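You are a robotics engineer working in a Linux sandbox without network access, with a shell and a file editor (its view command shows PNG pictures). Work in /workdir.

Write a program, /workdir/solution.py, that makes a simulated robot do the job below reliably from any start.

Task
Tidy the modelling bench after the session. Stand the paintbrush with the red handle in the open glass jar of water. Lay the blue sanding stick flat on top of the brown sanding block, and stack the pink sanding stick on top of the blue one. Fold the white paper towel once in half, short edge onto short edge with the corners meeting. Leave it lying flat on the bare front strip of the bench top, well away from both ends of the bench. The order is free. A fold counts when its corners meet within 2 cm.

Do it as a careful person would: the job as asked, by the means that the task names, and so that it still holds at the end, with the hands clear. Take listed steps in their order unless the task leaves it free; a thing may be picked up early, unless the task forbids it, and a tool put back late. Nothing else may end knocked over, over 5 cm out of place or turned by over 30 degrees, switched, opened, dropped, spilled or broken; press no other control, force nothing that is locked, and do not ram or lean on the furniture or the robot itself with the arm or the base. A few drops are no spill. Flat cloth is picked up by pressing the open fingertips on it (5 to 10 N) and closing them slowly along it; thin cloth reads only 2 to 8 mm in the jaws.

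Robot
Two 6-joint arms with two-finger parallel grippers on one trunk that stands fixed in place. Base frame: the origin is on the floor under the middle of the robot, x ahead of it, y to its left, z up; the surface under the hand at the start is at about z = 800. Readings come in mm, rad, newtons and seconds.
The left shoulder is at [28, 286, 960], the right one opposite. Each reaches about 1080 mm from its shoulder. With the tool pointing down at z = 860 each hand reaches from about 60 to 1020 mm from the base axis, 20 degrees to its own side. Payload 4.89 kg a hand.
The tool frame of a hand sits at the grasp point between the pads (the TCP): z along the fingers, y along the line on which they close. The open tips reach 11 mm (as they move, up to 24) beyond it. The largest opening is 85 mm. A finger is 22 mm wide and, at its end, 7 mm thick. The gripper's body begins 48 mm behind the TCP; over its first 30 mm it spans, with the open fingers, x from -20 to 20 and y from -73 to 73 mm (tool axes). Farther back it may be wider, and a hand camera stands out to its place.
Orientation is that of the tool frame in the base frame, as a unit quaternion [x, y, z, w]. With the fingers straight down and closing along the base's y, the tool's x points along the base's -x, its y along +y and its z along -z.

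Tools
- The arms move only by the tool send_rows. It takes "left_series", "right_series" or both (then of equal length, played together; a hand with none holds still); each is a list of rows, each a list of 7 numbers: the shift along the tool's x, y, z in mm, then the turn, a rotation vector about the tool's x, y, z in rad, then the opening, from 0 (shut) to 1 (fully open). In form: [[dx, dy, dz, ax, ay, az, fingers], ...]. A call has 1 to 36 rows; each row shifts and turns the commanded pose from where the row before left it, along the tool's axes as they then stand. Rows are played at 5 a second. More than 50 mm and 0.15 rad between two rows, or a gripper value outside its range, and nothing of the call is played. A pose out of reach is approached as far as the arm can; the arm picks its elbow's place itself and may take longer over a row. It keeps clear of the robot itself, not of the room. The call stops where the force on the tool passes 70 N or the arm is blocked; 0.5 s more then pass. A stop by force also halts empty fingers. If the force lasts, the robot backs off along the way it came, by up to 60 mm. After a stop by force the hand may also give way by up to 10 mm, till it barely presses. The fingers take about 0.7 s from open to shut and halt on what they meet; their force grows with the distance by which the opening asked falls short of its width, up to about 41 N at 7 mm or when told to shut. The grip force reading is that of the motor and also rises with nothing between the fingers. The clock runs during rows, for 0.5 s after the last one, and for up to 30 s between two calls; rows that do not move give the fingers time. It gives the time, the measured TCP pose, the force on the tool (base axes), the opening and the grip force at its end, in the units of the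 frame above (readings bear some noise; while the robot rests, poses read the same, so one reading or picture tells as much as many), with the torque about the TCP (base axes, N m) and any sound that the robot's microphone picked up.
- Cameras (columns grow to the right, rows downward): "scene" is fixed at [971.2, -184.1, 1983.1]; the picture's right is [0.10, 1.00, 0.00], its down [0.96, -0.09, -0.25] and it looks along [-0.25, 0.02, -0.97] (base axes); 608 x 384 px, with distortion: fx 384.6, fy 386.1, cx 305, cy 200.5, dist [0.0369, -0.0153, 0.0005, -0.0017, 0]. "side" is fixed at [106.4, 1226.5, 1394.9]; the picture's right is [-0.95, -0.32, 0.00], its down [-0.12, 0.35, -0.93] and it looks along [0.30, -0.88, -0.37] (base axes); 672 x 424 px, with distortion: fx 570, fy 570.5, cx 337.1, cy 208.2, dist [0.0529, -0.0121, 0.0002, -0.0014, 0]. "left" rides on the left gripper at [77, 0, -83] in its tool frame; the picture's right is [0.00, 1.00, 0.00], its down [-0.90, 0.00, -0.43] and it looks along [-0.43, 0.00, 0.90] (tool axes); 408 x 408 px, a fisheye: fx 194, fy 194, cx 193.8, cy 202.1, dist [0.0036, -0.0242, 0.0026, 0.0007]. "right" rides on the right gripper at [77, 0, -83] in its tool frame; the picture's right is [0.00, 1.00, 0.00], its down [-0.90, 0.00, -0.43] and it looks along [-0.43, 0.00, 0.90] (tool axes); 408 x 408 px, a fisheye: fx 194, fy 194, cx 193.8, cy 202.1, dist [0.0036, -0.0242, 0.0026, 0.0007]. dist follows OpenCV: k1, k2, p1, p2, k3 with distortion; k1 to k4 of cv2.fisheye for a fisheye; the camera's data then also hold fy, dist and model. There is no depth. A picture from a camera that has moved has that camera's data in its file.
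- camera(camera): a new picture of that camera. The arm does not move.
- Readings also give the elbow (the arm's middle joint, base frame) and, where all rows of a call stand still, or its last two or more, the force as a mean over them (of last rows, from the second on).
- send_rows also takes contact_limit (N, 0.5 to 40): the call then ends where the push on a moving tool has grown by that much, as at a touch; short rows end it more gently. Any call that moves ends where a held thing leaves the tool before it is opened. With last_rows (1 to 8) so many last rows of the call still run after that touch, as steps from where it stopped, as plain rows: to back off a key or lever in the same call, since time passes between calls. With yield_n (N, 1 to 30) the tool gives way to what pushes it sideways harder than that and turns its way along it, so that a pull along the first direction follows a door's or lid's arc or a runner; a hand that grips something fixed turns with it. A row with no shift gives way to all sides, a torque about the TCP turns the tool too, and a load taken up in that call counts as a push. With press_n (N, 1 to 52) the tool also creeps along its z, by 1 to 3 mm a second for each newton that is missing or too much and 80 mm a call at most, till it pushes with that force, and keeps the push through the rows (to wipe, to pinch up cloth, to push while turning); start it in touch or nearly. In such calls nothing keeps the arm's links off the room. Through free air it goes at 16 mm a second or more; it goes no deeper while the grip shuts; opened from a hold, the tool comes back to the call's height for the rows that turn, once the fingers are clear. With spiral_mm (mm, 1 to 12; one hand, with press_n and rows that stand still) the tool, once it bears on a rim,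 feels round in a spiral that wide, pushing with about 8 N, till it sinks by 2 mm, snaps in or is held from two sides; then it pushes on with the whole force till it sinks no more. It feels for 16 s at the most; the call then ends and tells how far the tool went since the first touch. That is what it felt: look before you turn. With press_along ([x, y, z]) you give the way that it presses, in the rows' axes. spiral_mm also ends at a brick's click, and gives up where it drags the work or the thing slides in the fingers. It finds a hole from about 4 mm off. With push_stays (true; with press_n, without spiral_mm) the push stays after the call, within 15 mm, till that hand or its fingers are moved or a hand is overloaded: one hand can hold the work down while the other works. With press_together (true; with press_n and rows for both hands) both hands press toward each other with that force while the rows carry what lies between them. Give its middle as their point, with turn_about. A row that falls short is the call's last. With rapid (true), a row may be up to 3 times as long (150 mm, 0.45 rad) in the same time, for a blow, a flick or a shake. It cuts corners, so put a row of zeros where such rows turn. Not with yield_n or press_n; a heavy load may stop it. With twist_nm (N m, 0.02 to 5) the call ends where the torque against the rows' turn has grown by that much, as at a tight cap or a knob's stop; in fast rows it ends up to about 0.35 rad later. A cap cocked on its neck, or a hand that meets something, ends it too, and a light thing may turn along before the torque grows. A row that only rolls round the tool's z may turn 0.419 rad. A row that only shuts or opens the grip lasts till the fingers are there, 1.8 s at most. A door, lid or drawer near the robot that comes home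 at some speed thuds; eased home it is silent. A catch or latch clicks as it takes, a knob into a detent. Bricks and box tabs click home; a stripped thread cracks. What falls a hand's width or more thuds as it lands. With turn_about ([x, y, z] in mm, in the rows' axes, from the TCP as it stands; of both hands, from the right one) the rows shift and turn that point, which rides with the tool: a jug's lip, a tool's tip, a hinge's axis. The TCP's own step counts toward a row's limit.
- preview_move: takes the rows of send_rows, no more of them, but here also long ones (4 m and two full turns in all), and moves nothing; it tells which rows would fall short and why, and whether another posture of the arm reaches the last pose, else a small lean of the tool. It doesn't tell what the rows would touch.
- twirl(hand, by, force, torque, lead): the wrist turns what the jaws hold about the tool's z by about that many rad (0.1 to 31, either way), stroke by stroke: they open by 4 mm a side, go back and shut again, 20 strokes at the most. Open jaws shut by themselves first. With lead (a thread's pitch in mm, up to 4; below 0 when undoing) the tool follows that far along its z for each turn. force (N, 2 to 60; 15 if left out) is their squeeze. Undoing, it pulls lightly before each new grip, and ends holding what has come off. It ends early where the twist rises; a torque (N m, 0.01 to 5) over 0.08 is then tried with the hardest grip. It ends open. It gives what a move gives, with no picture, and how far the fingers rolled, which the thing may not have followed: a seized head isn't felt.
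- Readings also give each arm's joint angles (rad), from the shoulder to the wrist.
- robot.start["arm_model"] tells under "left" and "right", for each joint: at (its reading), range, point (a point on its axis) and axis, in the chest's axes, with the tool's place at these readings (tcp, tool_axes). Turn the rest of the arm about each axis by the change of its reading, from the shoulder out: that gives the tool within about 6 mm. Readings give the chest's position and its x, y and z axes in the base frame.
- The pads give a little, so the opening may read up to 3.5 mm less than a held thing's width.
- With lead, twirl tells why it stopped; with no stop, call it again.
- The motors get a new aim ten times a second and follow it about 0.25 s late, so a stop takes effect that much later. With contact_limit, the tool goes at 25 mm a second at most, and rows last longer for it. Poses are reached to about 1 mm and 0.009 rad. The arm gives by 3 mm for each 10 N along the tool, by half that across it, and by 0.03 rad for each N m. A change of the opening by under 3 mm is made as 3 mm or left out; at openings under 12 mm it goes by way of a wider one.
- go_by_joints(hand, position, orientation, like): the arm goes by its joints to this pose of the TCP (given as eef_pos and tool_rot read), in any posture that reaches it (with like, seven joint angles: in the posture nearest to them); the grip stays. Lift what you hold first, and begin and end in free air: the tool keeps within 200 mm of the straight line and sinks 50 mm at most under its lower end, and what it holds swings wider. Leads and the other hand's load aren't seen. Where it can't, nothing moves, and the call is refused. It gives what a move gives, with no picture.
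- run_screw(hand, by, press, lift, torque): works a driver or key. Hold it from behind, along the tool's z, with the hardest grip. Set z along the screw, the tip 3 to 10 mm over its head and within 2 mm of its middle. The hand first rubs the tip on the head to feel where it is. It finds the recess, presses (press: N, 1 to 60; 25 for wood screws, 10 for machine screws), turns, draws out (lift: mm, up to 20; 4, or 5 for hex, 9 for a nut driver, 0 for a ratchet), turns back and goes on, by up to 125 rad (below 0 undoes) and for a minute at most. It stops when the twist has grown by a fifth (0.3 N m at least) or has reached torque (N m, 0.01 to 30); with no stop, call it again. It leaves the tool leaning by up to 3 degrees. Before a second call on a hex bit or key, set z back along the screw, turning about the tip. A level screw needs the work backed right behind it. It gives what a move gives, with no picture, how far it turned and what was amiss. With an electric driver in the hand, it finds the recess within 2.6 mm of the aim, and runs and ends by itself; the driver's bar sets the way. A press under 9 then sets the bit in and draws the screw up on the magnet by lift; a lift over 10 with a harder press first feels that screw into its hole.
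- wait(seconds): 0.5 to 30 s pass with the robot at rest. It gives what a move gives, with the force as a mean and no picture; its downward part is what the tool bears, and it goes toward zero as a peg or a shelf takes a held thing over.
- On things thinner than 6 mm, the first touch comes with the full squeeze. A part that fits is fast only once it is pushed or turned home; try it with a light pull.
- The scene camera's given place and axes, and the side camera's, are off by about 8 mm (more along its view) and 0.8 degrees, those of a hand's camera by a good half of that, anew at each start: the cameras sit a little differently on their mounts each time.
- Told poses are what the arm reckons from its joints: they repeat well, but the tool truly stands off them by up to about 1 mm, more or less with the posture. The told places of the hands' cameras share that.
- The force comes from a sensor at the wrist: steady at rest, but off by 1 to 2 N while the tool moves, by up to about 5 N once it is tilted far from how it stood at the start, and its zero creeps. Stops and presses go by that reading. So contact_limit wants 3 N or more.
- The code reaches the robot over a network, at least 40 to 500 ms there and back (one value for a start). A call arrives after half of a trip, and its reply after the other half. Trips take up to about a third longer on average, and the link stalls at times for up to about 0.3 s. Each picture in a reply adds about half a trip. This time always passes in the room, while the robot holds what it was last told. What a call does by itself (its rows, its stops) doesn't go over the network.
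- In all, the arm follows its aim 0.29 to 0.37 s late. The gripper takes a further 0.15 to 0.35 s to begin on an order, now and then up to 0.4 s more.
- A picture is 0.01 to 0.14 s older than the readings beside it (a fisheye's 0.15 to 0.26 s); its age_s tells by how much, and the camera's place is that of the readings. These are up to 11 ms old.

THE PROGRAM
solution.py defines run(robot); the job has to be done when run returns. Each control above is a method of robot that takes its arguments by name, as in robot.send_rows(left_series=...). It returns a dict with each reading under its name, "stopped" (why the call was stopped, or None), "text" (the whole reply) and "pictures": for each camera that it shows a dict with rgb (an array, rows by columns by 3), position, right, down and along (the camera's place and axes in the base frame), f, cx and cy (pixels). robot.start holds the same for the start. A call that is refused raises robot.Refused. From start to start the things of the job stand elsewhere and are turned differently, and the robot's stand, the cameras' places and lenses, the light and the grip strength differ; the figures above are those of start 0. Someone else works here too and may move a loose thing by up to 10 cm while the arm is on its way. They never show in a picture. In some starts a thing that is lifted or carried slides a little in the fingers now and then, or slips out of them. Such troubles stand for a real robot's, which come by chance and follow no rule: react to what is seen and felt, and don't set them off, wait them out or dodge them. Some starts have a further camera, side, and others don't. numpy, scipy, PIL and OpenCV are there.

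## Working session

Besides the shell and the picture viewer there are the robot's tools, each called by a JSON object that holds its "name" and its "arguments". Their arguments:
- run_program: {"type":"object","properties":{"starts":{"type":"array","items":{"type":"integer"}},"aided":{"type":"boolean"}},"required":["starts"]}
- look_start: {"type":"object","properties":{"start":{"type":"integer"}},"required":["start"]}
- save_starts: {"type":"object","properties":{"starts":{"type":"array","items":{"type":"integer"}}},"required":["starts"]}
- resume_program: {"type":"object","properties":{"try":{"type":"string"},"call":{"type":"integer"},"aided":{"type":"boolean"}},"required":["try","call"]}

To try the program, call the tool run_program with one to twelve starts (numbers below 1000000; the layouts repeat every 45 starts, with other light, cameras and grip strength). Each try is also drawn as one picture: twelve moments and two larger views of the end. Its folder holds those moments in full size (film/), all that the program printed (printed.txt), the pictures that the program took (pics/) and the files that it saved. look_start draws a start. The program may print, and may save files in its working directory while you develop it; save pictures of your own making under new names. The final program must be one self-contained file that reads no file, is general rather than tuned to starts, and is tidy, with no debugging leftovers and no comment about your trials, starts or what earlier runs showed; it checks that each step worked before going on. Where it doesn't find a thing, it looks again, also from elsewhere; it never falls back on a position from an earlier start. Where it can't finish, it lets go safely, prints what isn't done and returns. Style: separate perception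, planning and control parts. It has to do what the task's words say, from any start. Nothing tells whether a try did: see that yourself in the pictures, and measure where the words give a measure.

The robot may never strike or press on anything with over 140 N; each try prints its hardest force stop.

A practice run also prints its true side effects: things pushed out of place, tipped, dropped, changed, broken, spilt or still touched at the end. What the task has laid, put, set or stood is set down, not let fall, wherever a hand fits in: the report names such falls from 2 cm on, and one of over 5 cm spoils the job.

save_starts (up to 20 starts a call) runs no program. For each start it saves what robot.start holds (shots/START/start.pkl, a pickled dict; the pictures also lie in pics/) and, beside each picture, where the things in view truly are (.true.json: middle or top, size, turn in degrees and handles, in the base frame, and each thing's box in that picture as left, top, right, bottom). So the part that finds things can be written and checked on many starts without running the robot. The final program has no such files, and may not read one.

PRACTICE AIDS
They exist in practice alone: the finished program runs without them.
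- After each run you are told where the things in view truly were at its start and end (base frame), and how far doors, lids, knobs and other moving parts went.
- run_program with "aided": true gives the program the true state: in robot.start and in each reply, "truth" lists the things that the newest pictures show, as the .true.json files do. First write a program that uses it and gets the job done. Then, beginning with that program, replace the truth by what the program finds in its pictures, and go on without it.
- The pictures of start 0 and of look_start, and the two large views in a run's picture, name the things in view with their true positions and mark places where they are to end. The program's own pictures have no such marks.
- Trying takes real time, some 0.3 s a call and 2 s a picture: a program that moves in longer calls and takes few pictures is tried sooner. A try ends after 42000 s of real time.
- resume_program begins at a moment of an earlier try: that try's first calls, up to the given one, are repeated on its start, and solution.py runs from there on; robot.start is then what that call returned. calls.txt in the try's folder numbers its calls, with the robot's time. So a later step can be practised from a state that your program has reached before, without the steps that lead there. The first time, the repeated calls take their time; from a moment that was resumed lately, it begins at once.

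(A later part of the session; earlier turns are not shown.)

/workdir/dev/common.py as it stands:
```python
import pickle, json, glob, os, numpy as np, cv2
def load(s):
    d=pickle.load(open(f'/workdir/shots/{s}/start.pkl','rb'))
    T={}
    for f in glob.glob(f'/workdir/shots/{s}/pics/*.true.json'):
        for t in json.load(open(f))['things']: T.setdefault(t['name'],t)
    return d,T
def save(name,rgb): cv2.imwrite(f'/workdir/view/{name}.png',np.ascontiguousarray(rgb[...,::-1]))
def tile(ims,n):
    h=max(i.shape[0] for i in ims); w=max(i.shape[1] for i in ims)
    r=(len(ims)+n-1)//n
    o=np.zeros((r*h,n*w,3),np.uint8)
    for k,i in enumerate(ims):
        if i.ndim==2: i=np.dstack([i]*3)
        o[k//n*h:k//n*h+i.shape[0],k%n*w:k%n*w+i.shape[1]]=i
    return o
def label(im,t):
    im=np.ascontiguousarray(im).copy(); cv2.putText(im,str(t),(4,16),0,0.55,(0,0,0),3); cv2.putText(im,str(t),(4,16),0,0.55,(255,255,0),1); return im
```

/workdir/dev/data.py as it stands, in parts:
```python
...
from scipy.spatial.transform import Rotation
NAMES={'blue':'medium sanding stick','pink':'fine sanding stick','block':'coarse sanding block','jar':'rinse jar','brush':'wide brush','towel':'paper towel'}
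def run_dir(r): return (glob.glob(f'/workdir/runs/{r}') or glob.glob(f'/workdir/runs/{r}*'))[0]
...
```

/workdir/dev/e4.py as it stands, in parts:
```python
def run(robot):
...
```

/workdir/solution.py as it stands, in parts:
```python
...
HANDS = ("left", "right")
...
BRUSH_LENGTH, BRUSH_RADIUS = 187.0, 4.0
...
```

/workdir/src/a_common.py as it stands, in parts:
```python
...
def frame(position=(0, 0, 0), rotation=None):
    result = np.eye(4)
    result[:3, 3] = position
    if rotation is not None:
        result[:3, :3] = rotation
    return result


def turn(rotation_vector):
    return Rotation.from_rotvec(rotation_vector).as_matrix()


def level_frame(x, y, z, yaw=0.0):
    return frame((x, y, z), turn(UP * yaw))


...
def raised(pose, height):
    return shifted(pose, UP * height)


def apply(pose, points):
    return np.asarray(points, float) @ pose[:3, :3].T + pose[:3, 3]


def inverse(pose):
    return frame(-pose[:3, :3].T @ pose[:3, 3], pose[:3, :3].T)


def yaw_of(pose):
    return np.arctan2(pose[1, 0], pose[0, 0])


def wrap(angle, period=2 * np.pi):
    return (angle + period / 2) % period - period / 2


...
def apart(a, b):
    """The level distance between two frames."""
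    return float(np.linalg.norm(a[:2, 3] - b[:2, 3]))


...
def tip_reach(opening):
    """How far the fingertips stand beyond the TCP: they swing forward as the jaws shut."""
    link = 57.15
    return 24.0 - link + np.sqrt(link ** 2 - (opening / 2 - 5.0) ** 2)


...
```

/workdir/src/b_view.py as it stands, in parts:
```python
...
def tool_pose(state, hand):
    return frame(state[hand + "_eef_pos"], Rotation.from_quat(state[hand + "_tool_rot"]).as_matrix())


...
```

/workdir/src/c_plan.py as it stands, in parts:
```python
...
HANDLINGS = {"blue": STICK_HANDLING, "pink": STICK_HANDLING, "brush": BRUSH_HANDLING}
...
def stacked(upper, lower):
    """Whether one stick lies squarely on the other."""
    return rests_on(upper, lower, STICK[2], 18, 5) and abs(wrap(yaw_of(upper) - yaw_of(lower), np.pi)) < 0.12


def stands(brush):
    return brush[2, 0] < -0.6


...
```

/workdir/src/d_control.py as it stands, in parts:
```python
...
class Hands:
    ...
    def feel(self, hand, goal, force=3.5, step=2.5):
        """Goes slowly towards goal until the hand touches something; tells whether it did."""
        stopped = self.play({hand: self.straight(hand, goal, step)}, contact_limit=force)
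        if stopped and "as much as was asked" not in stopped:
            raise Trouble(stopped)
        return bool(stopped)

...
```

```bash
cd /workdir && cat src/b_view.py src/b_shapes.py src/b_eyes.py
```

```text
# ======================================================================================
# 2. Perception
# ======================================================================================

def tool_pose(state, hand):
    return frame(state[hand + "_eef_pos"], Rotation.from_quat(state[hand + "_tool_rot"]).as_matrix())


def camera_pose(picture):
    axes = np.column_stack([picture["right"], picture["down"], picture["along"]])
    return frame(picture["position"], Rotation.from_matrix(axes).as_matrix())


def nudges(steps):
    """A stack of frames from rows of a shift and a rotation vector."""
    frames = np.tile(np.eye(4), (len(steps), 1, 1))
    frames[:, :3, :3], frames[:, :3, 3] = turn(steps[:, 3:]), steps[:, :3]
    return frames


def sample(image, pixels):
    return cv2.remap(image, pixels, None, cv2.INTER_LINEAR, borderMode=cv2.BORDER_REPLICATE)


class View:
    """A picture, the camera's pose and lens, and which of its pixels show the room."""

    def __init__(self, picture, pose, tool=None, opening=None):
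        self.pose, self.tool = pose, tool
        self.focal = np.array([picture["f"], picture.get("fy", picture["f"])], np.float32)
        self.centre = np.array([picture["cx"], picture["cy"]], np.float32)
        self.dist = np.array(picture.get("dist", np.zeros(5)), np.float32)
        self.fisheye = picture.get("model") == "fisheye"
        rgb = np.asarray(picture["rgb"], np.float32)
        # In logarithms, the contrast between two colours depends neither on exposure nor on a colour cast.
        self.colours = np.log(cv2.GaussianBlur(rgb, (0, 0), 0.7) + 12.0)
        self.tints = {}
        self.hidden = np.zeros(rgb.shape[:2], np.uint8)
        if tool is not None:
            self.hide_gripper(rgb.max(2), opening)

    def hide_gripper(self, brightness, opening):
        """Marks the fingertips, all that is dark behind them, and the corners that the lens leaves black."""
        for side in (-1, 1):
            corners = [(x, side * (opening / 2 + y), tip_reach(opening) + z) for x in (-11, 12) for y in (1, 9) for z in (1, -38)]
            pixels = self.pixels(apply(inverse(self.pose) @ self.tool, corners))
            cv2.fillConvexPoly(self.hidden, cv2.convexHull(np.int32(pixels)), 1)
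        rows, columns = np.indices(self.hidden.shape)
        dark = ndimage.uniform_filter(brightness, 3) < 0.33 * np.percentile(brightness, 85)
        self.hidden[dark & (rows > pixels[:, 1].min())] = 1
        self.hidden[np.hypot(columns - self.centre[0], rows - self.centre[1]) > 0.51 * len(rows)] = 1
        self.hidden = cv2.dilate(self.hidden, np.ones((3, 3), np.uint8))

    def pixels(self, points):
        """Where points, given in the camera's frame, show in the picture."""
        across, depth = points[..., :2], points[..., 2:]
        if self.fisheye:
            radius = np.hypot(across[..., :1], across[..., 1:]) + 1e-6
            angle = np.minimum(np.arctan2(radius, depth), 1.5)
            bent = across * (angle * np.polyval(np.r_[self.dist[3::-1], np.float32(1)], angle * angle) / radius)
        else:
            k1, k2, p1, p2, k3 = self.dist
            x, y = np.moveaxis(np.clip(across / np.maximum(depth, 1.0), -1.3, 1.3), -1, 0)
            square = x * x + y * y
            scale = 1 + square * (k1 + square * (k2 + square * k3)) + 2 * (p1 * y + p2 * x)
            bent = np.stack([x * scale + p2 * square, y * scale + p1 * square], -1)
        return np.float32(bent * self.focal + self.centre)

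    def tinted(self, tint):
        """The picture as one weighted sum of its channels."""
        if tint not in self.tints:
            self.tints[tint] = self.colours @ np.float32(tint)
        return self.tints[tint]

    def shows(self, pixels):
        return cv2.remap(self.hidden, pixels, None, cv2.INTER_NEAREST, borderValue=1) == 0

    def colours_at(self, points):
        """The colours of those points in the room that are not hidden."""
        pixels = self.pixels(apply(inverse(self.pose), points)[None])
        return sample(self.colours, pixels)[self.shows(pixels)]

    def white(self, point):
        """The colour of the white bench around a point."""
        colours = self.colours_at(footprint((400, 400), 16) + (point[0], point[1], BENCH_Z))
        if len(colours) == 0:
            return np.full(3, np.nan)
        return np.median(colours[colours[:, 1] >= np.percentile(colours[:, 1], 65)], 0)


def rectangle(length, width, height, counts, corner=0.0):
    """Rows of a point and the outward direction there; counts are for a long and for a short side."""
    xs, ys = (((np.arange(count) + 0.5) / count - 0.5) * (side - 2 * corner) for count, side in zip(counts, (length, width)))
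    return np.array([(x, side * width / 2, height, 0, side, 0) for side in (-1, 1) for x in xs]
                    + [(side * length / 2, y, height, side, 0, 0) for side in (-1, 1) for y in ys])


class Shape:
    """How a thing looks: its edges, the tint in which it stands out and by about how much, and its colour.

    The colour is given as ranges of red - green, blue - green and green, set against the white bench;
    at least share of the body must show it. The shape looks the same after a turn by period.
    """

    def __init__(self, edges, width, tint, contrast, colour=None, share=0.6, period=np.pi):
        self.edges, self.width, self.period = np.float32(edges), width, period
        self.tint, self.contrast, self.colour, self.share = tint, contrast, colour, share
        self.middle = (self.edges[:, :3].min(0) + self.edges[:, :3].max(0)) / 2
        self.sides = [self.edges[:, 4] > 0, self.edges[:, 4] < 0]

    def outline(self, eyes):
        """The edge points and their outward directions, for each place of the camera in the thing's frame."""
        return self.edges[None, :, :3], self.edges[None, :, 3:]

    def marks(self, view, poses, margin=0.0):
        """For each pose and edge point: from -1 to 1 how clear the edge is there, and whether the place is in view."""
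        seen = np.float32(inverse(view.pose) @ poses)
        axes, origins = seen[:, :3, :3].transpose(0, 2, 1), seen[:, None, :3, 3]
        points, outward = self.outline(-origins @ seen[:, :3, :3])
        points, outward = points @ axes + origins, outward @ axes
        gap = np.maximum(np.linalg.norm(points, axis=-1, keepdims=True) * (1.3 / view.focal[0]), np.float32(margin))
        image = view.tinted(self.tint)
        inside = view.pixels(points - outward * np.minimum(gap, np.float32(self.width / 2)))
        outside = view.pixels(points + outward * gap)
        marks = np.tanh((sample(image, inside) - sample(image, outside)) / self.contrast)
        return marks, view.shows(inside) & view.shows(outside)

    def score(self, views, poses, margin=0.0, alike=False):
        """How well each pose suits the views. Poses that are much alike are all judged by the same edge points."""
        scores = np.zeros(len(poses))
        for view, first in itertools.product(views, range(0, len(poses), 1000)):
            marks, shown = self.marks(view, poses[first:first + 1000], margin)
            scores[first:first + 1000] += np.mean(marks * (shown.mean(0) if alike else shown), 1)
        return scores / len(views)

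    def quality(self, view, pose):
        """From 0 to 1, how surely the view shows the thing at pose: both flanks, and its colour between them."""
        (marks,), (shown,) = self.marks(view, pose[None])
        if min(shown[side].mean() for side in self.sides) < 0.3:
            return 0.0
        points, outward = self.outline(np.float32(inverse(pose) @ view.pose)[None, None, :3, 3])
        inside = np.concatenate([(points - inset * self.width * outward)[0] for inset in (0.15, 0.4)])
        body = view.colours_at(apply(pose, inside)) - view.white(apply(pose, self.middle))
        body = body @ np.array([[1, 0, 0], [-1, -1, 1], [0, 1, 0]])
        low, high = np.array(self.colour).T
        if np.all((low < body) & (body < high), 1).sum() < self.share * max(len(body), 1):
            return 0.0
        return max(min(marks[side & shown].mean() for side in self.sides), 0.0)


class Solid(Shape):
    """A box whose sides have the colour of its top: where they face the camera, it ends at their foot."""

    def outline(self, eyes):
        points, outward = super().outline(eyes)
        facing = np.sum((eyes - points) * outward, -1, keepdims=True) > 0
        return np.where(facing, points * np.float32((1, 1, 0)), points), outward


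class Rod(Shape):
    """A thing that is round about its x; its edges along y turn with the camera."""

    def outline(self, eyes):
        along = np.float32((1, 0, 0))
        across = unit(np.cross(eyes, along))
        x, y, _, out_x, out_y, _ = self.edges.T[:, None, :, None]
        return x * along + y * across, out_x * along + out_y * across


class Sheet(Shape):
    """The towel, open or folded; its ends have to show as well as its flanks."""

    def __init__(self, length):
        super().__init__(rectangle(length, TOWEL[1], 2.0, (int(length / 5), 36)), min(length, TOWEL[1]),
                         (-0.25, 1, -0.5), 0.03, ((-0.08, 0.06), (-0.09, 0.06), (-0.6, 0.2)), 0.75)
        self.sides += [self.edges[:, 3] > 0, self.edges[:, 3] < 0]


def brush_edges():
    """The red handle and the tan bristles, and their ends against the metal ferrule."""
    profile = (-187, -160, -130, -105, -80, -42, -16, -11, -4), (1.7, 2.2, 2.8, 3.5, 3.9, 3.2, 2.7, 3.5, 1.9)
    sides = [(x, side * np.interp(x, *profile), 0, 0, side, 0)
             for x in np.r_[np.linspace(-184, -45, 22), -14, -11, -8, -5] for side in (-1, 1)]
    ends = [(x, y, 0, way, 0, 0) for x, way in ((-BRUSH_LENGTH, -1), (-42, 1), (-16.5, -1), (-1.5, 1)) for y in (-0.6, 0, 0.6)]
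    return sides + ends


def mat_edges():
    """The dark mat's rim and the white squares printed on its middle."""
    parts = [rectangle(*MAT, (20, 28), corner=15)]
    for size, way in ((203.2, -1), (152.4, 1), (101.6, -1), (50.8, 1)):
        parts.append(rectangle(size, size, MAT[2], [int(size / 20)] * 2) * (1, 1, 1, way, way, way))
    return np.concatenate(parts)


def disc(radius, height):
    return [(radius * np.cos(a), radius * np.sin(a), height, np.cos(a), np.sin(a), 0) for a in np.arange(40) * np.pi / 20]


SHAPES = {
    "mat": Shape(mat_edges(), 25.0, (-0.33, -0.33, -0.33), 0.4),
    "block": Solid(rectangle(*BLOCK, (18, 12)), BLOCK[1], (1, 0, -1), 0.4, ((0.05, 0.4), (-0.6, -0.12), (-1.1, 0.2)), 0.35),
    "blue": Shape(rectangle(138.7, 18.0, STICK[2], (20, 7)), STICK[1], (-1, 0, 1), 0.25, ((-0.4, -0.05), (0.03, 0.35), (-1.2, 0.1)), 0.2),
    "pink": Shape(rectangle(139.3, 18.6, STICK[2], (20, 7)), STICK[1], (1, -1.5, 0.5), 0.15, ((0.06, 0.33), (-0.12, 0.12), (-0.8, 0.15)), 0.3),
    "brush": Rod(brush_edges(), 5.0, (1, -1, 0), 0.3, ((0.12, 0.9), (-0.12, 0.15), (-1.9, -0.3)), 0.4, 2 * np.pi),
    "jar": Shape(disc(28.0, 41.5), 56.0, (-1.1, 0.25, 0.75), 0.05, ((-0.13, -0.01), (-0.05, 0.07), (-0.8, -0.08)), 0.6, 0.0),
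    "towel": Sheet(TOWEL[0]),
}


def climb(score, spread, rounds=14, count=160, doubt=0.001):
    """The step that maximises score(steps, progress), found by sampling ever closer around the best ones."""
    random = np.random.default_rng(0)
    mean, covariance = np.zeros(len(spread)), np.eye(len(spread))
    for progress in np.linspace(0, 1, rounds):
        tries = mean + random.standard_normal((count, len(spread))) @ np.linalg.cholesky(covariance).T
        # Where the pictures tell nothing, the first guess stands.
        scores = score(tries * spread, progress) - doubt * np.sum((tries * (np.asarray(spread) > 0)) ** 2, 1)
        best = tries[np.argsort(-scores)[:count // 8]] - mean
        mean, covariance = mean + best.mean(0), (covariance + best.T @ best / len(best)) / 2
    return mean * spread


def fit(shape, views, guess, spread, rounds=14, pivot=None, doubt=0.001, margin=0.0):
    """The frame near guess that suits the views best; spread is about how far off it may be, in its own axes."""
    pivot = frame(shape.middle if pivot is None else pivot)

    def poses(steps):
        return guess @ pivot @ nudges(steps) @ inverse(pivot)

    def score(steps, progress):
        return shape.score(views, poses(steps), max(max(spread[:2]) * 0.02 ** progress, margin), True)

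    return poses(climb(score, spread, rounds, doubt=doubt)[None])[0]


def fit_held(shape, view, guess, grip):
    """The frame of a held thing, which may have slid along its x or pivoted about the point grip."""
    pivot = frame(grip)
    steps = np.array([(x, 0, 0, 0, pitch, 0) for x in np.arange(-30, 30.5) for pitch in np.arange(-24, 25) * 0.025])
    centred = fit(shape, [view], guess, (0, 1.5, 0, 0, 0, 0.012), 8, grip, 0.004, 1.2)
    poses = centred @ pivot @ nudges(steps) @ inverse(pivot)
    scores = np.mean([shape.marks(view, poses, margin)[0].mean(1) for margin in (0, 1.5)], 0)
    scores -= 0.05 * np.tanh(np.abs(steps[:, 4]) / 0.1) + 0.05 * np.tanh(np.abs(steps[:, 0]) / 12)
    return poses[scores.argmax()]


def likely_spots(shape, view, plane):
    """Places on a level plane above the bench's frame that stand out in the shape's tint."""
    pitch = float(np.clip(shape.width / 6, 2.5, 12))
    grid = np.stack(np.meshgrid(*(np.arange(*span, pitch) for span in BENCH_AREA), [shape.middle[2]]), -1)[:, :, 0]
    pixels = view.pixels(apply(inverse(view.pose) @ plane, grid))
    top, shown = sample(view.tinted(shape.tint), pixels), np.float32(view.shows(pixels))

    def blurred(size):
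        return cv2.GaussianBlur(top * shown, (0, 0), size / pitch) / (cv2.GaussianBlur(shown, (0, 0), size / pitch) + 1e-6)

    response = blurred(shape.width / 5 + 1) - blurred(shape.width * 0.6 + 4)
    likely = (shown > 0) & np.all([box_distance(grid, box) > 45 for box in KEEP_OUT], 0)
    if isinstance(shape, Sheet):
        likely &= np.abs(grid[..., 0]) < STRIP_HALF[0] + 20
    else:
        likely &= response == ndimage.maximum_filter(response, 3)
    order = np.argsort(-response[likely])[:1200 if isinstance(shape, Sheet) else 200]
    return apply(plane, grid[likely][order])


def best_placings(shape, views, spots, count):
    """Level frames of the shape, with its middle at one of the spots, that suit the views; they differ clearly."""
    if len(spots) == 0:
        return []
    radius = np.linalg.norm(shape.edges[:, :3] - shape.middle, axis=1).max()
    margin = min(shape.width / 3 + 1, 12.0)
    yaws = np.linspace(0, shape.period, int(shape.period * radius / (1.6 * margin)) + 1, endpoint=False)
    poses = nudges(np.array([(*spot, 0, 0, yaw) for spot in spots for yaw in yaws])) @ frame(-shape.middle)
    scores = shape.score(views, poses, margin)
    ends = poses[:, :3, 3] + poses[:, :3, 0] * radius
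    placings = []
    for _ in range(count):
        best = scores.argmax()
        placings.append(fit(shape, views, poses[best], (max(margin, radius / 6), margin, 0, 0, 0, margin / radius * (shape.period > 0)), 12))
        scores[np.linalg.norm(ends - ends[best], axis=1) < 40] = -1
    return placings


def mount_errors(views, mat):
    """From each hand's views of the mat: how far its camera sits from the told place, and where the mat is."""
    def poses(steps):
        return {"left": nudges(steps[:, :6]), "right": nudges(steps[:, 6:12])}, mat @ nudges(steps[:, 12:])

    def score(steps, progress):
        errors, mats = poses(steps)
        return np.mean([SHAPES["mat"].score([view], view.pose @ np.linalg.inv(view.pose @ errors[hand]) @ mats, 8 * 0.001 ** progress, True)
                        for hand in HANDS for view in views[hand]], 0)

    errors, mats = poses(climb(score, (4, 4, 4, 0.01, 0.01, 0.01) * 2 + (5, 5, 0, 0, 0, 0.01), 60, 240, 0.0002)[None])
    return {hand: errors[hand][0] for hand in HANDS}, mats[0]


SURE = 0.25  # the least quality at which a thing counts as seen
# The heights above the bench at which a thing's frame is looked for; the first is the usual one.
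LEVELS = {"block": (MAT[2],), "jar": (0,), "towel": (0,), "brush": (BRUSH_RADIUS,), "blue": (0, 18, 34), "pink": (0, 18, 38)}
LONG_THINGS = ("blue", "pink", "brush")
BRUSH_AT_REST = (24.5, JAR_FLOOR + 0.5, 0.56)  # leaning on the jar's rim


class Eyes:
    """Takes pictures and finds the things of the job in them. What is not seen is given as None."""

    def __init__(self, robot):
        self.robot = robot
        pictures = robot.start["pictures"]
        self.mounts = {hand: inverse(tool_pose(robot.start, hand)) @ camera_pose(pictures[hand]) for hand in HANDS}
        self.errors = dict.fromkeys(HANDS, np.eye(4))
        self.bench = None

    def view(self, camera, picture, readings):
        told = camera_pose(picture)
        if camera not in HANDS:
            return View(picture, told)
        return View(picture, told @ self.errors[camera], told @ inverse(self.mounts[camera]), readings[camera + "_grip_width"])

    def look(self, camera, readings):
        return self.view(camera, self.robot.camera(camera=camera)["pictures"][camera], readings)

    def rough_bench(self, views):
        """The bench's frame, to within a few centimetres, from where the mat shows."""
        mat = SHAPES["mat"]
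        poses = nudges(np.array(list(itertools.product(
            np.arange(500, 1150, 14), np.arange(-400, 400, 14), [BENCH_Z], [0], [0], np.arange(-3, 4) * 0.07))))
        scores = mat.score(views, poses, 14)
        if scores.max() < 0.15:
            return None
        return fit(mat, views, poses[scores.argmax()], (8, 8, 0, 0, 0, 0.04), margin=12) @ inverse(frame(MAT_ON_BENCH))

    def calibrate(self, views, rough_bench):
        """Corrects the hands' cameras, and their views, by these views of the mat, and places the bench exactly."""
        every = views["left"] + views["right"]
        mat = fit(SHAPES["mat"], every, rough_bench @ frame(MAT_ON_BENCH), (14, 14, 0, 0, 0, 0.04), margin=6)
        errors, mat = mount_errors(views, mat)
        corrected = {view: view.pose @ errors[hand] for hand in HANDS for view in views[hand]}
        scores = [[SHAPES["mat"].score([view], (view.pose @ inverse(corrected[view]) @ mat)[None])[0] for view in views[hand]]
                  for hand in HANDS]
        if np.mean(scores, 1).min() < SURE:
            raise Trouble("the cutting mat does not show clearly")
        for view, pose in corrected.items():
            view.pose = pose
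        self.errors = {hand: self.errors[hand] @ errors[hand] for hand in HANDS}
        self.bench = mat @ inverse(frame(MAT_ON_BENCH))

    def track(self, name, views, guess):
        """The thing's frame if it lies about at guess, in the same plane."""
        shape = SHAPES[name]
        pose = fit(shape, views, guess, (6, 5, 0, 0, 0, 0.05 * (shape.period > 0)))
        return pose if max(shape.quality(view, pose) for view in views) > SURE else None

    def search(self, name, views):
        """The thing's frame, wherever on the bench the views show it."""
        shape = SHAPES[name]
        found = [(pose, level) for view in views for level in LEVELS[name]
                 for pose in best_placings(shape, [view], likely_spots(shape, view, raised(self.bench, level)), 3)
                 if shape.quality(view, pose) > SURE]

        def distance(view, pose):
            return np.linalg.norm(apply(pose, shape.middle) - view.pose[:3, 3])

        def support(pose, level):
            usual = 1.0 if level == LEVELS[name][0] else 0.9
            return usual * sum(shape.quality(view, pose) * min(1, (330 / distance(view, pose)) ** 2) for view in views)

        best = max(found, key=lambda option: support(*option), default=None)
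        if best is None or support(*best) < SURE:
            return None
        pose = best[0]
        near = [view for view in views if distance(view, pose) < 520 and shape.marks(view, pose[None])[1].mean() > 0.6] or views
        level = fit(shape, near, pose, (3, 3, 0, 0, 0, 0.03 * (shape.period > 0)))
        if name not in LONG_THINGS or len(near) < 2:
            return level
        free = fit(shape, near, pose, (6, 6, 8, 0.03 * (name != "brush"), 0.1, 0.04), 28)
        gain = shape.score(near, np.array([free, level])) @ (1, -1)
        return free if gain > 0.08 or best[1] != LEVELS[name][0] else level

    def held(self, name, view, grasp):
        """The grasp as the hand's camera shows it now: the thing may have slid or pivoted in the fingers."""
        shape = SHAPES[name]
        grip = apply(grasp, (0, 0, tip_reach(shape.width))) * (1, 0, 0)
        pose = fit_held(shape, view, view.tool @ inverse(grasp), grip)
        return inverse(pose) @ view.tool if shape.marks(view, pose[None], 1.5)[0].mean() > SURE else None

    def standing_brush(self, views, jar):
        """The brush's frame if it stands in the jar."""
        shape = SHAPES["brush"]
        poses = np.array([brush_in_jar(jar, heading, *BRUSH_AT_REST) for heading in np.arange(0, 2 * np.pi, 0.03)])
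        pose = fit(shape, views, poses[shape.score(views, poses, 3).argmax()], (2, 3, 3, 0, 0.04, 0.04))
        return pose if max(shape.quality(view, pose) for view in views) > 0.45 else None

    def folded_towel(self, views, guess):
        """The towel's frame if it lies about at guess and is no longer than its two halves laid on each other."""
        for length in TOWEL[0] / 2 + np.array((-12, -6, -18, 0, -24, 6)):
            shape = Sheet(length)
            pose = fit(shape, views, guess, (10, 8, 0, 0, 0, 0.06))
            if max(shape.quality(view, pose) for view in views) > SURE * 0.8:
                return pose
        return None
```

```bash
cd /workdir && cat src/c_kin.py dev/logger.py dev/showlog.py dev/sheet.py; cat dev/fake.py; ls dev
```

```text
# ======================================================================================
# 3. Planning
# ======================================================================================

PATH_SHARES = np.linspace(0, 1, 41)
ROW_TURN = 0.135


class Arm:
    """Kinematics of one arm in its elbow-up posture, for stacks of tool frames."""

    def __init__(self, hand, model, chest):
        point = np.array(model["point"]) + chest
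        across = np.array(model["axis"][1])
        in_plane = point - np.outer(point @ across, across)
        self.side = 1.0 if hand == "left" else -1.0
        self.base = point[0]
        self.upper = np.linalg.norm(in_plane[3] - in_plane[1])
        self.fore = np.linalg.norm(in_plane[4] - in_plane[3])
        self.offset = abs((point[5] - point[0]) @ across)
        self.wrist = np.linalg.norm(np.cross(point[5] - point[6], model["axis"][6]))
        self.tool = abs((np.array(model["tcp"]) + chest - point[5]) @ model["axis"][6])
        self.limits = np.array(model["range"])[[0, 1, 3, 4, 5, 6]]
        self.limits[2] = 0.12, 2.84  # neither stretched out nor folded up

    def solve(self, poses):
        """Joint angles, their least distance from a limit, and the places of the joints."""
        x, z = poses[:, :3, 0], poses[:, :3, 2]
        wrist3 = poses[:, :3, 3] - self.tool * z
        out = wrist3 - self.base
        radius = np.hypot(out[:, 0], out[:, 1])
        heading = np.arctan2(out[:, 1], out[:, 0]) + self.side * np.arcsin(np.minimum(self.offset / radius, 1))
        ahead = np.stack([np.cos(heading), np.sin(heading), 0 * heading], 1)
        across = np.cross(UP, ahead)
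        link = unit(np.cross(z, across))
        wrist2 = wrist3 - self.wrist * link
        far, high = np.sum((wrist2 - self.base) * ahead, 1), wrist2[:, 2] - self.base[2]
        bend = (far ** 2 + high ** 2 - self.upper ** 2 - self.fore ** 2) / (2 * self.upper * self.fore)
        elbow = np.arccos(np.clip(bend, -1, 1))
        shoulder = np.arctan2(far, high) - np.arctan2(self.fore * np.sin(elbow), self.upper + self.fore * np.cos(elbow))
        pitch = np.arctan2(-link[:, 2], np.sum(link * ahead, 1))
        roll = np.arcsin(np.clip(np.sum(z * across, 1), -1, 1))
        spin = np.arctan2(np.sum(np.cross(link, x) * z, 1), -np.sum(link * x, 1))
        joints = np.stack([-self.side * heading, shoulder, elbow, shoulder + elbow - pitch,
                           np.pi / 2 + self.side * roll, self.side * spin], 1)
        slack = np.minimum(joints - self.limits[:, 0], self.limits[:, 1] - joints).min(1)
        slack = np.minimum.reduce([slack, 1.0 - np.abs(roll), (radius - 1.4 * self.offset) / self.offset])
        elbow_at = self.base + self.upper * (ahead * np.sin(shoulder)[:, None] + UP * np.cos(shoulder)[:, None])
        outward = self.side * self.offset * across
        return joints, slack, (outward, elbow_at, wrist2, wrist3)

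    def tool_frame(self, joints):
        """The tool's frame at these joint angles."""
        turned, shoulder, elbow, wrist, roll, spin = joints
        ahead = turn(-UP * self.side * turned)[:, 0]
        across = np.cross(UP, ahead)
        link = turn(across * (shoulder + elbow - wrist)) @ ahead
        z = turn(link * self.side * (roll - np.pi / 2)) @ np.cross(across, link)
        x = turn(-z * self.side * spin) @ -link
        wrist1 = self.base + turn(across * shoulder) @ UP * self.upper + turn(across * (shoulder + elbow)) @ UP * self.fore
        tcp = wrist1 - self.side * self.offset * across + self.wrist * link + self.tool * z
        return frame(tcp, np.column_stack([x, np.cross(z, x), z]))

    def spheres(self, poses, opening):
        """Spheres (pose, sphere, xyz and radius) that cover hand and wrist, the forearm, and the rest."""
        outward, elbow, wrist2, wrist3 = self.solve(poses)[2]

        def chain(start, end, radii):
            centres = start[:, None] + (end - start)[:, None] * np.linspace(0, 1, len(radii))[:, None]
            return np.dstack([centres, np.broadcast_to(radii, centres.shape[:2])])

        base = np.broadcast_to(self.base, elbow.shape)
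        hand = [placed_spheres(poses, hand_spheres(opening)), chain(wrist3, wrist2, (55, 55))]
        forearm = [chain(wrist2 + outward / 2, wrist2 + outward, (46, 60)),
                   chain(wrist2 + outward, elbow, (46, 46, 46, 46, 50, 68))]
        rest = [chain(base - UP * 140, base, (72, 64, 66)), chain(base - outward, elbow - outward, (72, 55, 52, 52, 55, 72))]
        return [np.concatenate(part, 1) for part in (hand, forearm, rest)]

    def swing(self, start, goal):
        """A path from start to goal with all joints turning evenly."""
        first, last = self.solve(np.array([start, goal]))[0]
        return np.array([self.tool_frame(first + (last - first) * share) for share in PATH_SHARES])


def hand_spheres(opening):
    """Spheres (x, y, z, radius) in the tool's frame that cover fingers, body and camera."""
    half, tip = opening / 2, tip_reach(opening)
    knuckle = 48 + opening / 8
    spheres = [(0, 0, -70, 32), (0, 0, -100, 42), (0, 0, -140, 42), (0, 0, -190, 46), (0, 0, -275, 45),
               (85, 0, -92, 27), (55, 0, -112, 18)]
    for side in (-1, 1):
        spheres += [(x, side * (half + 4), tip - depth, 7) for x in (-6, 6) for depth in (7, 20)]
        spheres += [(0, side * (half + 8), tip - 36, 15), (0, side * (half + 20), tip - 52, 18),
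                    (0, side * (half + 20 + knuckle) / 2, -48, 19), (0, side * knuckle, -68, 19)]
    return np.array(spheres, float)


def placed_spheres(poses, spheres):
    centres = np.einsum("nij,kj->nki", poses[:, :3, :3], spheres[:, :3]) + poses[:, None, :3, 3]
    return np.dstack([centres, np.broadcast_to(spheres[:, 3], centres.shape[:2])])


def sphere_gap(these, those):
    """For each pose, the least gap between two sets of spheres."""
    between = np.linalg.norm(these[:, :, None, :3] - those[:, None, :, :3], axis=-1)
    return (between - these[:, :, None, 3] - those[:, None, :, 3]).min((1, 2))


def split_axes(axes):
    """Tool axes as a yaw with the fingers down, followed by a swing about a level axis."""
    pivot = np.cross(-UP, axes[:, 2])
    swing = unit(pivot) * np.arctan2(np.linalg.norm(pivot), -axes[2, 2])
    upright = turn(-swing) @ axes
    return yaw_of(upright), upright.T @ swing


def blend(start, goal, corners=(), winding=0):
    """A path from start to goal by way of corners; winding adds whole turns about the vertical."""
    (yaw0, swing0), (yaw1, swing1) = split_axes(start[:3, :3]), split_axes(goal[:3, :3])
    yaw = wrap(yaw1 - yaw0) + 2 * np.pi * winding
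    stops = np.array([start[:3, 3], *corners, goal[:3, 3]])
    way = np.r_[0, np.cumsum(np.linalg.norm(np.diff(stops, axis=0), axis=1) + 1e-6)]
    places = np.column_stack([np.interp(PATH_SHARES * way[-1], way, column) for column in stops.T])
    return np.array([frame(place, tool_axes(yaw0 + yaw * share) @ turn(swing0 + (swing1 - swing0) * share))
                     for place, share in zip(places, PATH_SHARES)])


def in_rows(path, step):
    """Frames, one a row and at most step apart, that follow a path; they speed up and slow down gently."""
    turns = Rotation.from_matrix(path[:, :3, :3])
    lengths = np.maximum(np.linalg.norm(np.diff(path[:, :3, 3], axis=0), axis=1) / step,
                         (turns[:-1].inv() * turns[1:]).magnitude() / ROW_TURN)
    way = np.r_[0, np.cumsum(lengths + 1e-9)]
    for count in itertools.count(1):
        speed = np.minimum(np.minimum(np.arange(count), np.arange(count)[::-1]) + 1, 3.0)
        if speed.sum() / speed.max() >= way[-1] and count >= min(2 * way[-1], 5):
            break
    marks = np.minimum(np.cumsum(speed) / speed.sum(), 1) * way[-1]
    places = np.column_stack([np.interp(marks, way, column) for column in path[:, :3, 3].T])
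    return np.array([frame(place, axes) for place, axes in zip(places, Slerp(way, turns)(marks).as_matrix())])


def glide(start, goal, step):
    """The rows of a straight move."""
    return in_rows(blend(start, goal), step)




import pickle as _pickle, time as _time
class _Logged:
    def __init__(s,robot):
        s._r=robot; s.start=robot.start; s.Refused=robot.Refused; s.log=[('start',{},s._strip(robot.start))]; s.t0=_time.time()
    def _strip(s,r):
        r=dict(r); r.pop('text',None); r['pictures']={c:{k:v for k,v in p.items() if k!='rgb'} for c,p in r.get('pictures',{}).items()}; return r
    def __getattr__(s,n):
        f=getattr(s._r,n)
        def g(**kw):
            r=f(**kw); x=s._strip(r); x['real']=_time.time()-s.t0; s.log.append((n,kw,x)); return r
        return g
_run=run
def run(robot):
    r=_Logged(robot)
    try: _run(r)
    finally: _pickle.dump(r.log,open('log.pkl','wb')); print('real',round(_time.time()-r.t0),'cpu',round(_time.process_time()))
import sys,pickle,glob,numpy as np
L=pickle.load(open(glob.glob(f'/workdir/runs/{sys.argv[1]}*')[0]+'/log.pkl','rb'))
a,b=int(sys.argv[2]),int(sys.argv[3]); hs=sys.argv[4] if len(sys.argv)>4 else 'lr'; key=sys.argv[5] if len(sys.argv)>5 else None
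for i,(n,kw,r) in enumerate(L):
    if not a<=i<=b: continue
    if n=='camera':
        print(i,kw['camera'],[ {k:v for k,v in t.items() if k not in('size','name')} for t in r.get('truth',[]) if key and key in t['name']])
    else:
        print(i,{k[:5]:len(v) if isinstance(v,list) else v for k,v in kw.items()},r['time_s'],*[f"{h[0]}{np.round(r[h+'_eef_pos'],1).tolist()} F{np.round(r[h+'_wrist_force'],1).tolist()} w{r[h+'_grip_width']} g{r[h+'_grasp_force']}" for h in('left','right') if h[0] in hs],(r.get('stopped') or '')[:70], r.get('sound',''))
import sys
from common import *
# usage: sheet.py run[,run] cols scale crop(x0,y0,x1,y1[/side crop] or -) names...
n=int(sys.argv[2]); sc=float(sys.argv[3]); crop=sys.argv[4]
ims=[]
for run in sys.argv[1].split(','):
  run=(glob.glob(f'/workdir/runs/{run}') or glob.glob(f'/workdir/runs/{run}*'))[0]
  for nm in sys.argv[5:]:
    nm,_,sl=nm.partition('@')
    fs=sorted(glob.glob(f'{run}/pics/{nm}*.png') or glob.glob(f'{run}/{nm}*.png'))
    if sl: fs=eval(f'fs[{sl}]'); fs=fs if isinstance(fs,list) else [fs]
    for f in fs:
        im=cv2.imread(f)[...,::-1]
        if crop!='-':
            c=crop.split('/'); c=c[-1] if 'side' in f or 'scene' in f else c[0]
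            x0,y0,x1,y1=map(int,c.split(',')); im=im[y0:y1,x0:x1]
        ims.append(label(cv2.resize(im,None,fx=sc,fy=sc,interpolation=cv2.INTER_CUBIC),run.split('start')[-1]+':'+os.path.basename(f)[:-4]))
save('sheet',tile(ims,n))
# kinematic stand-in for the robot, for checking plans offline with the true places
import sys,time,copy
from common import load
src=''.join(open(f).read() for f in ['../src/a_common.py','truth_eyes.py','../src/c_kin.py','../src/c_plan.py','../src/d_control.py','../src/e_job.py'])
exec(src)
class Fake:
    class Refused(Exception): pass
    def __init__(s,n):
        d,T=load(n); s.st=dict(d); s.T=copy.deepcopy(T); s.held={}; s.rows=0
        s.P={h:tool_pose(d,h) for h in HANDS}; s.start=s.reply()
    def reply(s,stopped=None):
        for h in HANDS:
            s.st[h+'_eef_pos']=s.P[h][:3,3].copy(); s.st[h+'_tool_rot']=Rotation.from_matrix(s.P[h][:3,:3]).as_quat()
        for h,(n,G) in s.held.items():
            F=s.P[h]@G; s.T[n]['centre']=F[:3,3].tolist(); s.T[n]['yaw']=np.degrees(yaw_of(F))
        s.st['truth']=copy.deepcopy(list(s.T.values())); s.st['stopped']=stopped; return dict(s.st)
    def camera(s,camera): return s.reply()
    def send_rows(s,**kw):
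        if 'press_n' in kw: return s.reply()
        if 'contact_limit' in kw:
            h=[h for h in HANDS if h+'_series' in kw][0]; s.P[h]=raised(s.P[h],-4); return s.reply('force')
        s.rows+=max(len(kw.get(h+'_series',[])) for h in HANDS)+3
        for h in HANDS:
            for r in kw.get(h+'_series',[]):
                assert np.linalg.norm(r[:3])<=50 and np.linalg.norm(r[3:6])<=.15,r
                s.P[h]=s.P[h]@frame(r[:3],turn(r[3:6])); w=r[6]*85
                if w<19 and h not in s.held and len(kw)==1:
                    for n in NAMES.values():
                        t=s.T[n]
                        if 'size' in t and np.linalg.norm(t['centre']-s.P[h][:3,3])<55 and t['size'][2]<10: s.held[h]=(n,inverse(s.P[h])@level_frame(*t['centre'],np.radians(t['yaw'])))
                if w>19.5 and h in s.held: s.reply(); del s.held[h]
                s.st[h+'_grip_width']=max(w,s.T[s.held[h][0]]['size'][1]) if h in s.held else w
        return s.reply()
import io,contextlib
for n in map(int,sys.argv[1:]):
    f=Fake(n); t=time.time(); o=io.StringIO()
    with contextlib.redirect_stdout(o):
        try: run(f)
        except Trouble as e: print('TROUBLE fatal',e)
    print(n,'%.1fs sim %ds'%(time.time()-t,f.rows/5),' | '.join(l for l in o.getvalue().splitlines() if l.split()[0] in('blue','pink','brush','TROUBLE')).replace('array','').replace('np.float64','')[:330])
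aided.sh
build.sh
cal.pkl
common.py
data.py
e1.py
e2.py
e3.py
e4.py
env.py
fake.py
geo.py
logger.py
o0.txt
o1.txt
sheet.py
showlog.py
t1.py
t10.py
t11.py
t12.py
t13.py
t14.py
t15.py
t16.py
t2.py
t3.py
t4.py
t5.py
t6.py
t7.py
t8.pkl
t8.py
t9.py
t_col.py
t_col2.py
t_dev.py
t_kin.py
t_moved.py
truth_eyes.py
x_core.py
```

```bash
cd /workdir/dev && cat env.py | head -70; cat common.py; python - <<'E'
from common import load
d,T=load(0)
for k in ['wide brush','rinse jar','medium sanding stick','coarse sanding block','paper towel','bench front']: print(T[k])
E
```

```text
import sys,time
from data import *
from common import *
for _f in('a_common','b_view','b_shapes','b_eyes'):
    if os.path.exists(f'/workdir/src/{_f}.py'): exec(open(f'/workdir/src/{_f}.py').read())
def true_frame(name,t):
    if name=='towel':
        c=np.array(t['own_corners']); e=c[1]-c[0]+c[2]-c[3]; m=c.mean(0)
        return level_frame(m[0],m[1],800,np.arctan2(e[1],e[0]))
    f=level_frame(*t['centre'],np.radians(t['yaw']))
    if name=='brush': return f@frame((BRUSH_LENGTH/2,0,0))
    return raised(f,-t['size'][2]/2)
def views_of(run):
    S=shots(run); mount={s['cam']:inverse(tool_pose(s['state'],s['cam']))@camera_pose(s['pic']) for s in S if s['i']==0 and s['cam'] in HANDS}
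    for s in S:
        c=s['cam']
        s['view']=View(s['pic'],camera_pose(s['pic']),camera_pose(s['pic'])@inverse(mount[c]),s['state'][c+'_grip_width']) if c in HANDS else View(s['pic'],camera_pose(s['pic']))
    return S
def topview(s,F,hx,hy,res):
    v=s['view']; X,Y=np.meshgrid(np.arange(hx,-hx,-res),np.arange(hy,-hy,-res),indexing='ij')
    P=apply(inverse(v.pose)@F,np.stack([X,Y,0*X],-1))
    return cv2.remap(s['pic']['rgb'],v.pixels(P).astype(np.float32),None,cv2.INTER_CUBIC)
def cal_views(r):
    cal=pickle.load(open('/workdir/dev/cal.pkl','rb')); S=views_of(r)
    for s in S:
        if s['cam'] in HANDS: s['view'].pose=s['view'].pose@cal[r,s['cam']]
    return S
def overlay(s,name,pose,sc=3,half=None,shape=None):
    v=s['view']; sh=shape or SHAPES[name]; seen=inverse(v.pose)@pose
    pts,_=sh.outline(np.float32(inverse(seen)[:3,3])[None,None]); px=v.pixels(apply(seen,pts[0])); m,k=sh.marks(v,pose[None]); m=np.where(k,m,np.nan)[0]
    im=cv2.resize(s['pic']['rgb'],None,fx=sc,fy=sc,interpolation=cv2.INTER_CUBIC)
    for p,q in zip((px+.5)*sc-.5,m): cv2.circle(im,(int(round(p[0])),int(round(p[1]))),1,(255,255,0) if np.isnan(q) else (0,255,0) if q>.25 else (255,0,0),-1)
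    if half:
        c=np.int32((px.min(0)+px.max(0))/2*sc); im=np.pad(im,((half,half),(half,half),(0,0))); c=np.clip(c,0,int(408*sc)); im=im[c[1]:c[1]+2*half,c[0]:c[0]+2*half]
    return im
def vis(sh,v,F): return sh.marks(v,F[None])[1].mean()
def true_pose(n,t,v):
    sh=SHAPES[n]; F=level_frame(*t['centre'],np.radians(t['yaw'])); tl=np.radians(t['tilt'])
    if t['tilt']>150: tl=np.pi-tl
    back=frame((93.5,0,0)) if n=='brush' else frame((0,0,-4))
    return max([F@frame((0,0,0),turn((0,k*tl,0)))@back for k in(1,-1)],key=lambda f:sh.score([v],f[None],2)[0])
import pickle, json, glob, os, numpy as np, cv2
def load(s):
    d=pickle.load(open(f'/workdir/shots/{s}/start.pkl','rb'))
    T={}
    for f in glob.glob(f'/workdir/shots/{s}/pics/*.true.json'):
        for t in json.load(open(f))['things']: T.setdefault(t['name'],t)
    return d,T
def save(name,rgb): cv2.imwrite(f'/workdir/view/{name}.png',np.ascontiguousarray(rgb[...,::-1]))
def tile(ims,n):
    h=max(i.shape[0] for i in ims); w=max(i.shape[1] for i in ims)
    r=(len(ims)+n-1)//n
    o=np.zeros((r*h,n*w,3),np.uint8)
    for k,i in enumerate(ims):
        if i.ndim==2: i=np.dstack([i]*3)
        o[k//n*h:k//n*h+i.shape[0],k%n*w:k%n*w+i.shape[1]]=i
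    return o
def label(im,t):
    im=np.ascontiguousarray(im).copy(); cv2.putText(im,str(t),(4,16),0,0.55,(0,0,0),3); cv2.putText(im,str(t),(4,16),0,0.55,(255,255,0),1); return im
{'name': 'wide brush', 'centre': [520.0, -399.0, 804.0], 'size': [187.0, 8.0, 8.0], 'yaw': 165.0, 'tilt': 1, 'foot_top_z': [798.0, 810.0], 'box': [354, 182, 406, 193]}
{'name': 'rinse jar', 'centre': [661.0, -426.0, 837.0], 'size': [60.0, 60.0, 74.0], 'yaw': -100.0, 'tilt': 0, 'foot_top_z': [800.0, 874.0], 'box': [330, 157, 349, 184]}
{'name': 'medium sanding stick', 'centre': [467.0, 245.0, 804.0], 'size': [140.0, 19.0, 8.0], 'yaw': 130.0, 'tilt': 0, 'foot_top_z': [800.0, 808.0], 'box': [310, 271, 341, 307]}
{'name': 'coarse sanding block', 'centre': [967.0, -163.0, 817.0], 'size': [110.0, 62.0, 30.0], 'yaw': -157.0, 'tilt': 0, 'foot_top_z': [802.0, 832.0], 'box': [192, 184, 233, 200]}
{'name': 'paper towel', 'centre': [570.0, 0.0, 801.0], 'corners': [[714.0, -69.0, 804.0], [705.0, 86.0, 800.0], [426.0, 69.0, 803.0], [436.0, -86.0, 803.0]], 'top_z': 804.0, 'own_corners': [[436.0, -86.0, 803.0], [714.0, -69.0, 804.0], [705.0, 86.0, 800.0], [426.0, 69.0, 803.0]], 'lies_open': 1.0, 'box': [256, 218, 380, 257]}
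{'name': 'bench front', 'top': [545.0, -50.0, 800.0], 'size': [1200.0, 260.0], 'yaw': -90.0}
```

```bash
cd /workdir/dev && cat > fake.py <<'E'
# kinematic stand-in for the robot with true places instead of perception: checks the job's plans offline
import sys,time,copy,io,contextlib,traceback
from common import load
exec(''.join(open(f'../src/{f}.py').read() for f in ['a_common','b_view','b_shapes','b_eyes','c_kin','c_plan','d_control','e_job']))
NAMES={'blue':'medium sanding stick','pink':'fine sanding stick','block':'coarse sanding block','towel':'paper towel','brush':'wide brush','jar':'rinse jar'}
def true_frame(name,t):
    if name=='towel':
        c=np.array(t['own_corners']); e=c[1]-c[0]+c[2]-c[3]; m=c.mean(0)
        return level_frame(m[0],m[1],800,np.arctan2(e[1],e[0]))
    f=level_frame(*t['centre'],np.radians(t['yaw']))
    if name=='brush': return f@frame((BRUSH_LENGTH/2,0,0))
    return raised(f,-t['size'][2]/2)
class Eyes:
    def __init__(s,r): s.r=r
    def view(s,*a): return None
    def look(s,*a): s.r.pics+=1; return None
    def rough_bench(s,v): return s.r.B
    def calibrate(s,v,b): s.bench=b
    def track(s,n,v,g): return s.search(n,v) if g is None else min([s.r.F[n],s.r.F[n]@level_frame(0,0,0,np.pi*(n!='brush'))],key=lambda f:abs(wrap(yaw_of(f)-yaw_of(g))))
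    def search(s,n,v):
        if n=='towel' and s.r.folded: return None
        if n=='blue' and stacked(s.r.F['pink'],s.r.F['blue']): return None
        return s.r.F[n]
    def held(s,n,v,g): return g
    def standing_brush(s,v,j): return s.r.F['brush'] if stands(s.r.F['brush']) else None
    def folded_towel(s,v,g): return g if s.r.folded else None
class Fake:
    class Refused(Exception): pass
    def __init__(s,n):
        d,T=load(n); s.st=dict(d); s.F={k:true_frame(k,T[v]) for k,v in NAMES.items()}; s.B=level_frame(*T['bench front']['top']); s.held={}; s.rows=0; s.pics=0; s.folded=False; s.takes=[]
        s.P={h:tool_pose(d,h) for h in HANDS}; s.start=s.reply()
    def reply(s,stopped=None):
        for h in HANDS:
            s.st[h+'_eef_pos']=s.P[h][:3,3].copy(); s.st[h+'_tool_rot']=Rotation.from_matrix(s.P[h][:3,:3]).as_quat()
        s.st['stopped']=stopped; return dict(s.st)
    def touching(s,h):
        if h not in s.held:
            w=s.st[h+'_grip_width']; return apply(s.P[h],[(x,0,tip_reach(w)) for x in(-11,11)])[:,2].min()<800
        n=s.held[h][0]; f=s.F[n]
        if n=='brush': return f[2,3]<(804 if not stands(f) else 806.5)
        floor=800
        if apart(f,s.F['block'])<30: floor=832+8*(n=='pink' and apart(f,s.F['blue'])<20)
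        return f[2,3]<floor
    def send_rows(s,**kw):
        if 'press_n' in kw:
            s.folded=True
            for h in HANDS: s.st[h+'_grip_width']=max(kw[h+'_series'][-1][6]*85,1.5)
            return s.reply()
        s.rows+=max(len(kw.get(h+'_series',[])) for h in HANDS)+3
        for h in HANDS:
            for r in kw.get(h+'_series',[]):
                assert np.linalg.norm(r[:3])<=50 and np.linalg.norm(r[3:6])<=.15,r
                s.P[h]=s.P[h]@frame(r[:3],turn(r[3:6])); w=r[6]*85
                if h in s.held: s.F[s.held[h][0]]=s.P[h]@s.held[h][1]
                if 'contact_limit' in kw and s.touching(h): return s.reply('as much as was asked')
                if w<18 and h not in s.held and len(kw)==1:
                    for n in LONG_THINGS:
                        if np.linalg.norm(apply(s.F[n],SHAPES[n].middle)-s.P[h][:3,3])<55: s.held[h]=(n,inverse(s.P[h])@s.F[n]); s.takes.append(n[:2]+h[0].upper())
                if w>19.5 and h in s.held: del s.held[h]
                s.st[h+'_grip_width']=max(w,HANDLINGS[s.held[h][0]].width-1) if h in s.held else max(w,1.5)
        return s.reply()
if __name__=='__main__':
  for n in map(int,sys.argv[1:]):
    f=Fake(n); t=time.time(); o=io.StringIO()
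    with contextlib.redirect_stdout(o):
        try: run(f)
        except Exception as e: print('FATAL',traceback.format_exc()[-600:])
    print(n,'%.1fs sim %ds pics %d'%(time.time()-t,f.rows/5,f.pics),' '.join(f.takes),' | '.join(o.getvalue().splitlines())[:700],flush=True)
E
python fake.py 0 1 2 28
```

```text
0 1.1s sim 214s pics 50 blR piL piR brR The bench is tidy.
1 1.2s sim 176s pics 45 blR piR brR The bench is tidy.
2 1.4s sim 181s pics 45 blR piR brR The bench is tidy.
28 1.2s sim 195s pics 51 blR piR brR the jar cannot be found | Not done: standing the red brush in the jar
```

```bash
cd /workdir/dev && python fake.py $(seq 3 44) | cut -c1-260
```

```text
3 1.3s sim 180s pics 45 blL piR brR The bench is tidy.
4 1.2s sim 223s pics 50 blR piL piR brR The bench is tidy.
5 1.1s sim 177s pics 45 blR piR brR The bench is tidy.
6 1.0s sim 190s pics 45 blR piR brR The bench is tidy.
7 1.4s sim 223s pics 50 blR piL piR brR The bench is tidy.
8 1.2s sim 167s pics 45 blR piR brR The bench is tidy.
9 1.3s sim 174s pics 45 blR piL brR The bench is tidy.
10 1.3s sim 171s pics 45 blL piL brR The bench is tidy.
11 1.2s sim 211s pics 50 blR piL piR brR The bench is tidy.
12 1.2s sim 165s pics 45 blR piR brR The bench is tidy.
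13 1.4s sim 207s pics 50 blL blR piR brR The bench is tidy.
14 1.5s sim 208s pics 50 blL blR piR brR The bench is tidy.
15 1.2s sim 221s pics 50 blL blR piR brR The bench is tidy.
16 1.4s sim 195s pics 50 blL blR piR brR The bench is tidy.
17 1.5s sim 219s pics 50 blL blR piR brR The bench is tidy.
18 1.2s sim 216s pics 50 blL blR piR brR The bench is tidy.
19 1.5s sim 221s pics 50 blR piL piR brR The bench is tidy.
20 1.0s sim 176s pics 45 blR piR brR The bench is tidy.
21 1.2s sim 181s pics 45 blL piL brR The bench is tidy.
22 1.2s sim 201s pics 50 blL blR piR brR The bench is tidy.
23 1.1s sim 185s pics 45 blR piR brR The bench is tidy.
24 1.1s sim 174s pics 45 blR piR brR The bench is tidy.
25 1.5s sim 183s pics 45 blL piL brR The bench is tidy.
26 1.4s sim 200s pics 51 blL piL brR brR The bench is tidy.
27 1.4s sim 191s pics 45 blR piR brR The bench is tidy.
28 1.3s sim 195s pics 51 blR piR brR the jar cannot be found | Not done: standing the red brush in the jar
29 1.5s sim 201s pics 50 blL blR piR brR The bench is tidy.
30 1.5s sim 176s pics 45 blL piL brR The bench is tidy.
31 1.3s sim 176s pics 45 blR piR brR The bench is tidy.
32 1.2s sim 167s pics 45 blL piL brR The bench is tidy.
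33 1.4s sim 178s pics 45 blL piR brR The bench is tidy.
34 1.5s sim 204s pics 50 blR piL piR brR The bench is tidy.
35 1.4s sim 209s pics 50 blR piL piR brR The bench is tidy.
36 1.1s sim 171s pics 45 blR piR brR The bench is tidy.
37 1.4s sim 176s pics 45 blL piL brR The bench is tidy.
38 1.2s sim 216s pics 50 blR piL piR brR The bench is tidy.
39 1.5s sim 207s pics 50 blL blR piR brR The bench is tidy.
40 1.3s sim 180s pics 45 blL piR brR The bench is tidy.
41 1.0s sim 183s pics 50 blL blR piR brR The bench is tidy.
42 1.0s sim 165s pics 45 blR piR brR The bench is tidy.
43 1.5s sim 203s pics 50 blL blR piR brR The bench is tidy.
44 1.3s sim 183s pics 45 blR piR brR The bench is tidy.
```

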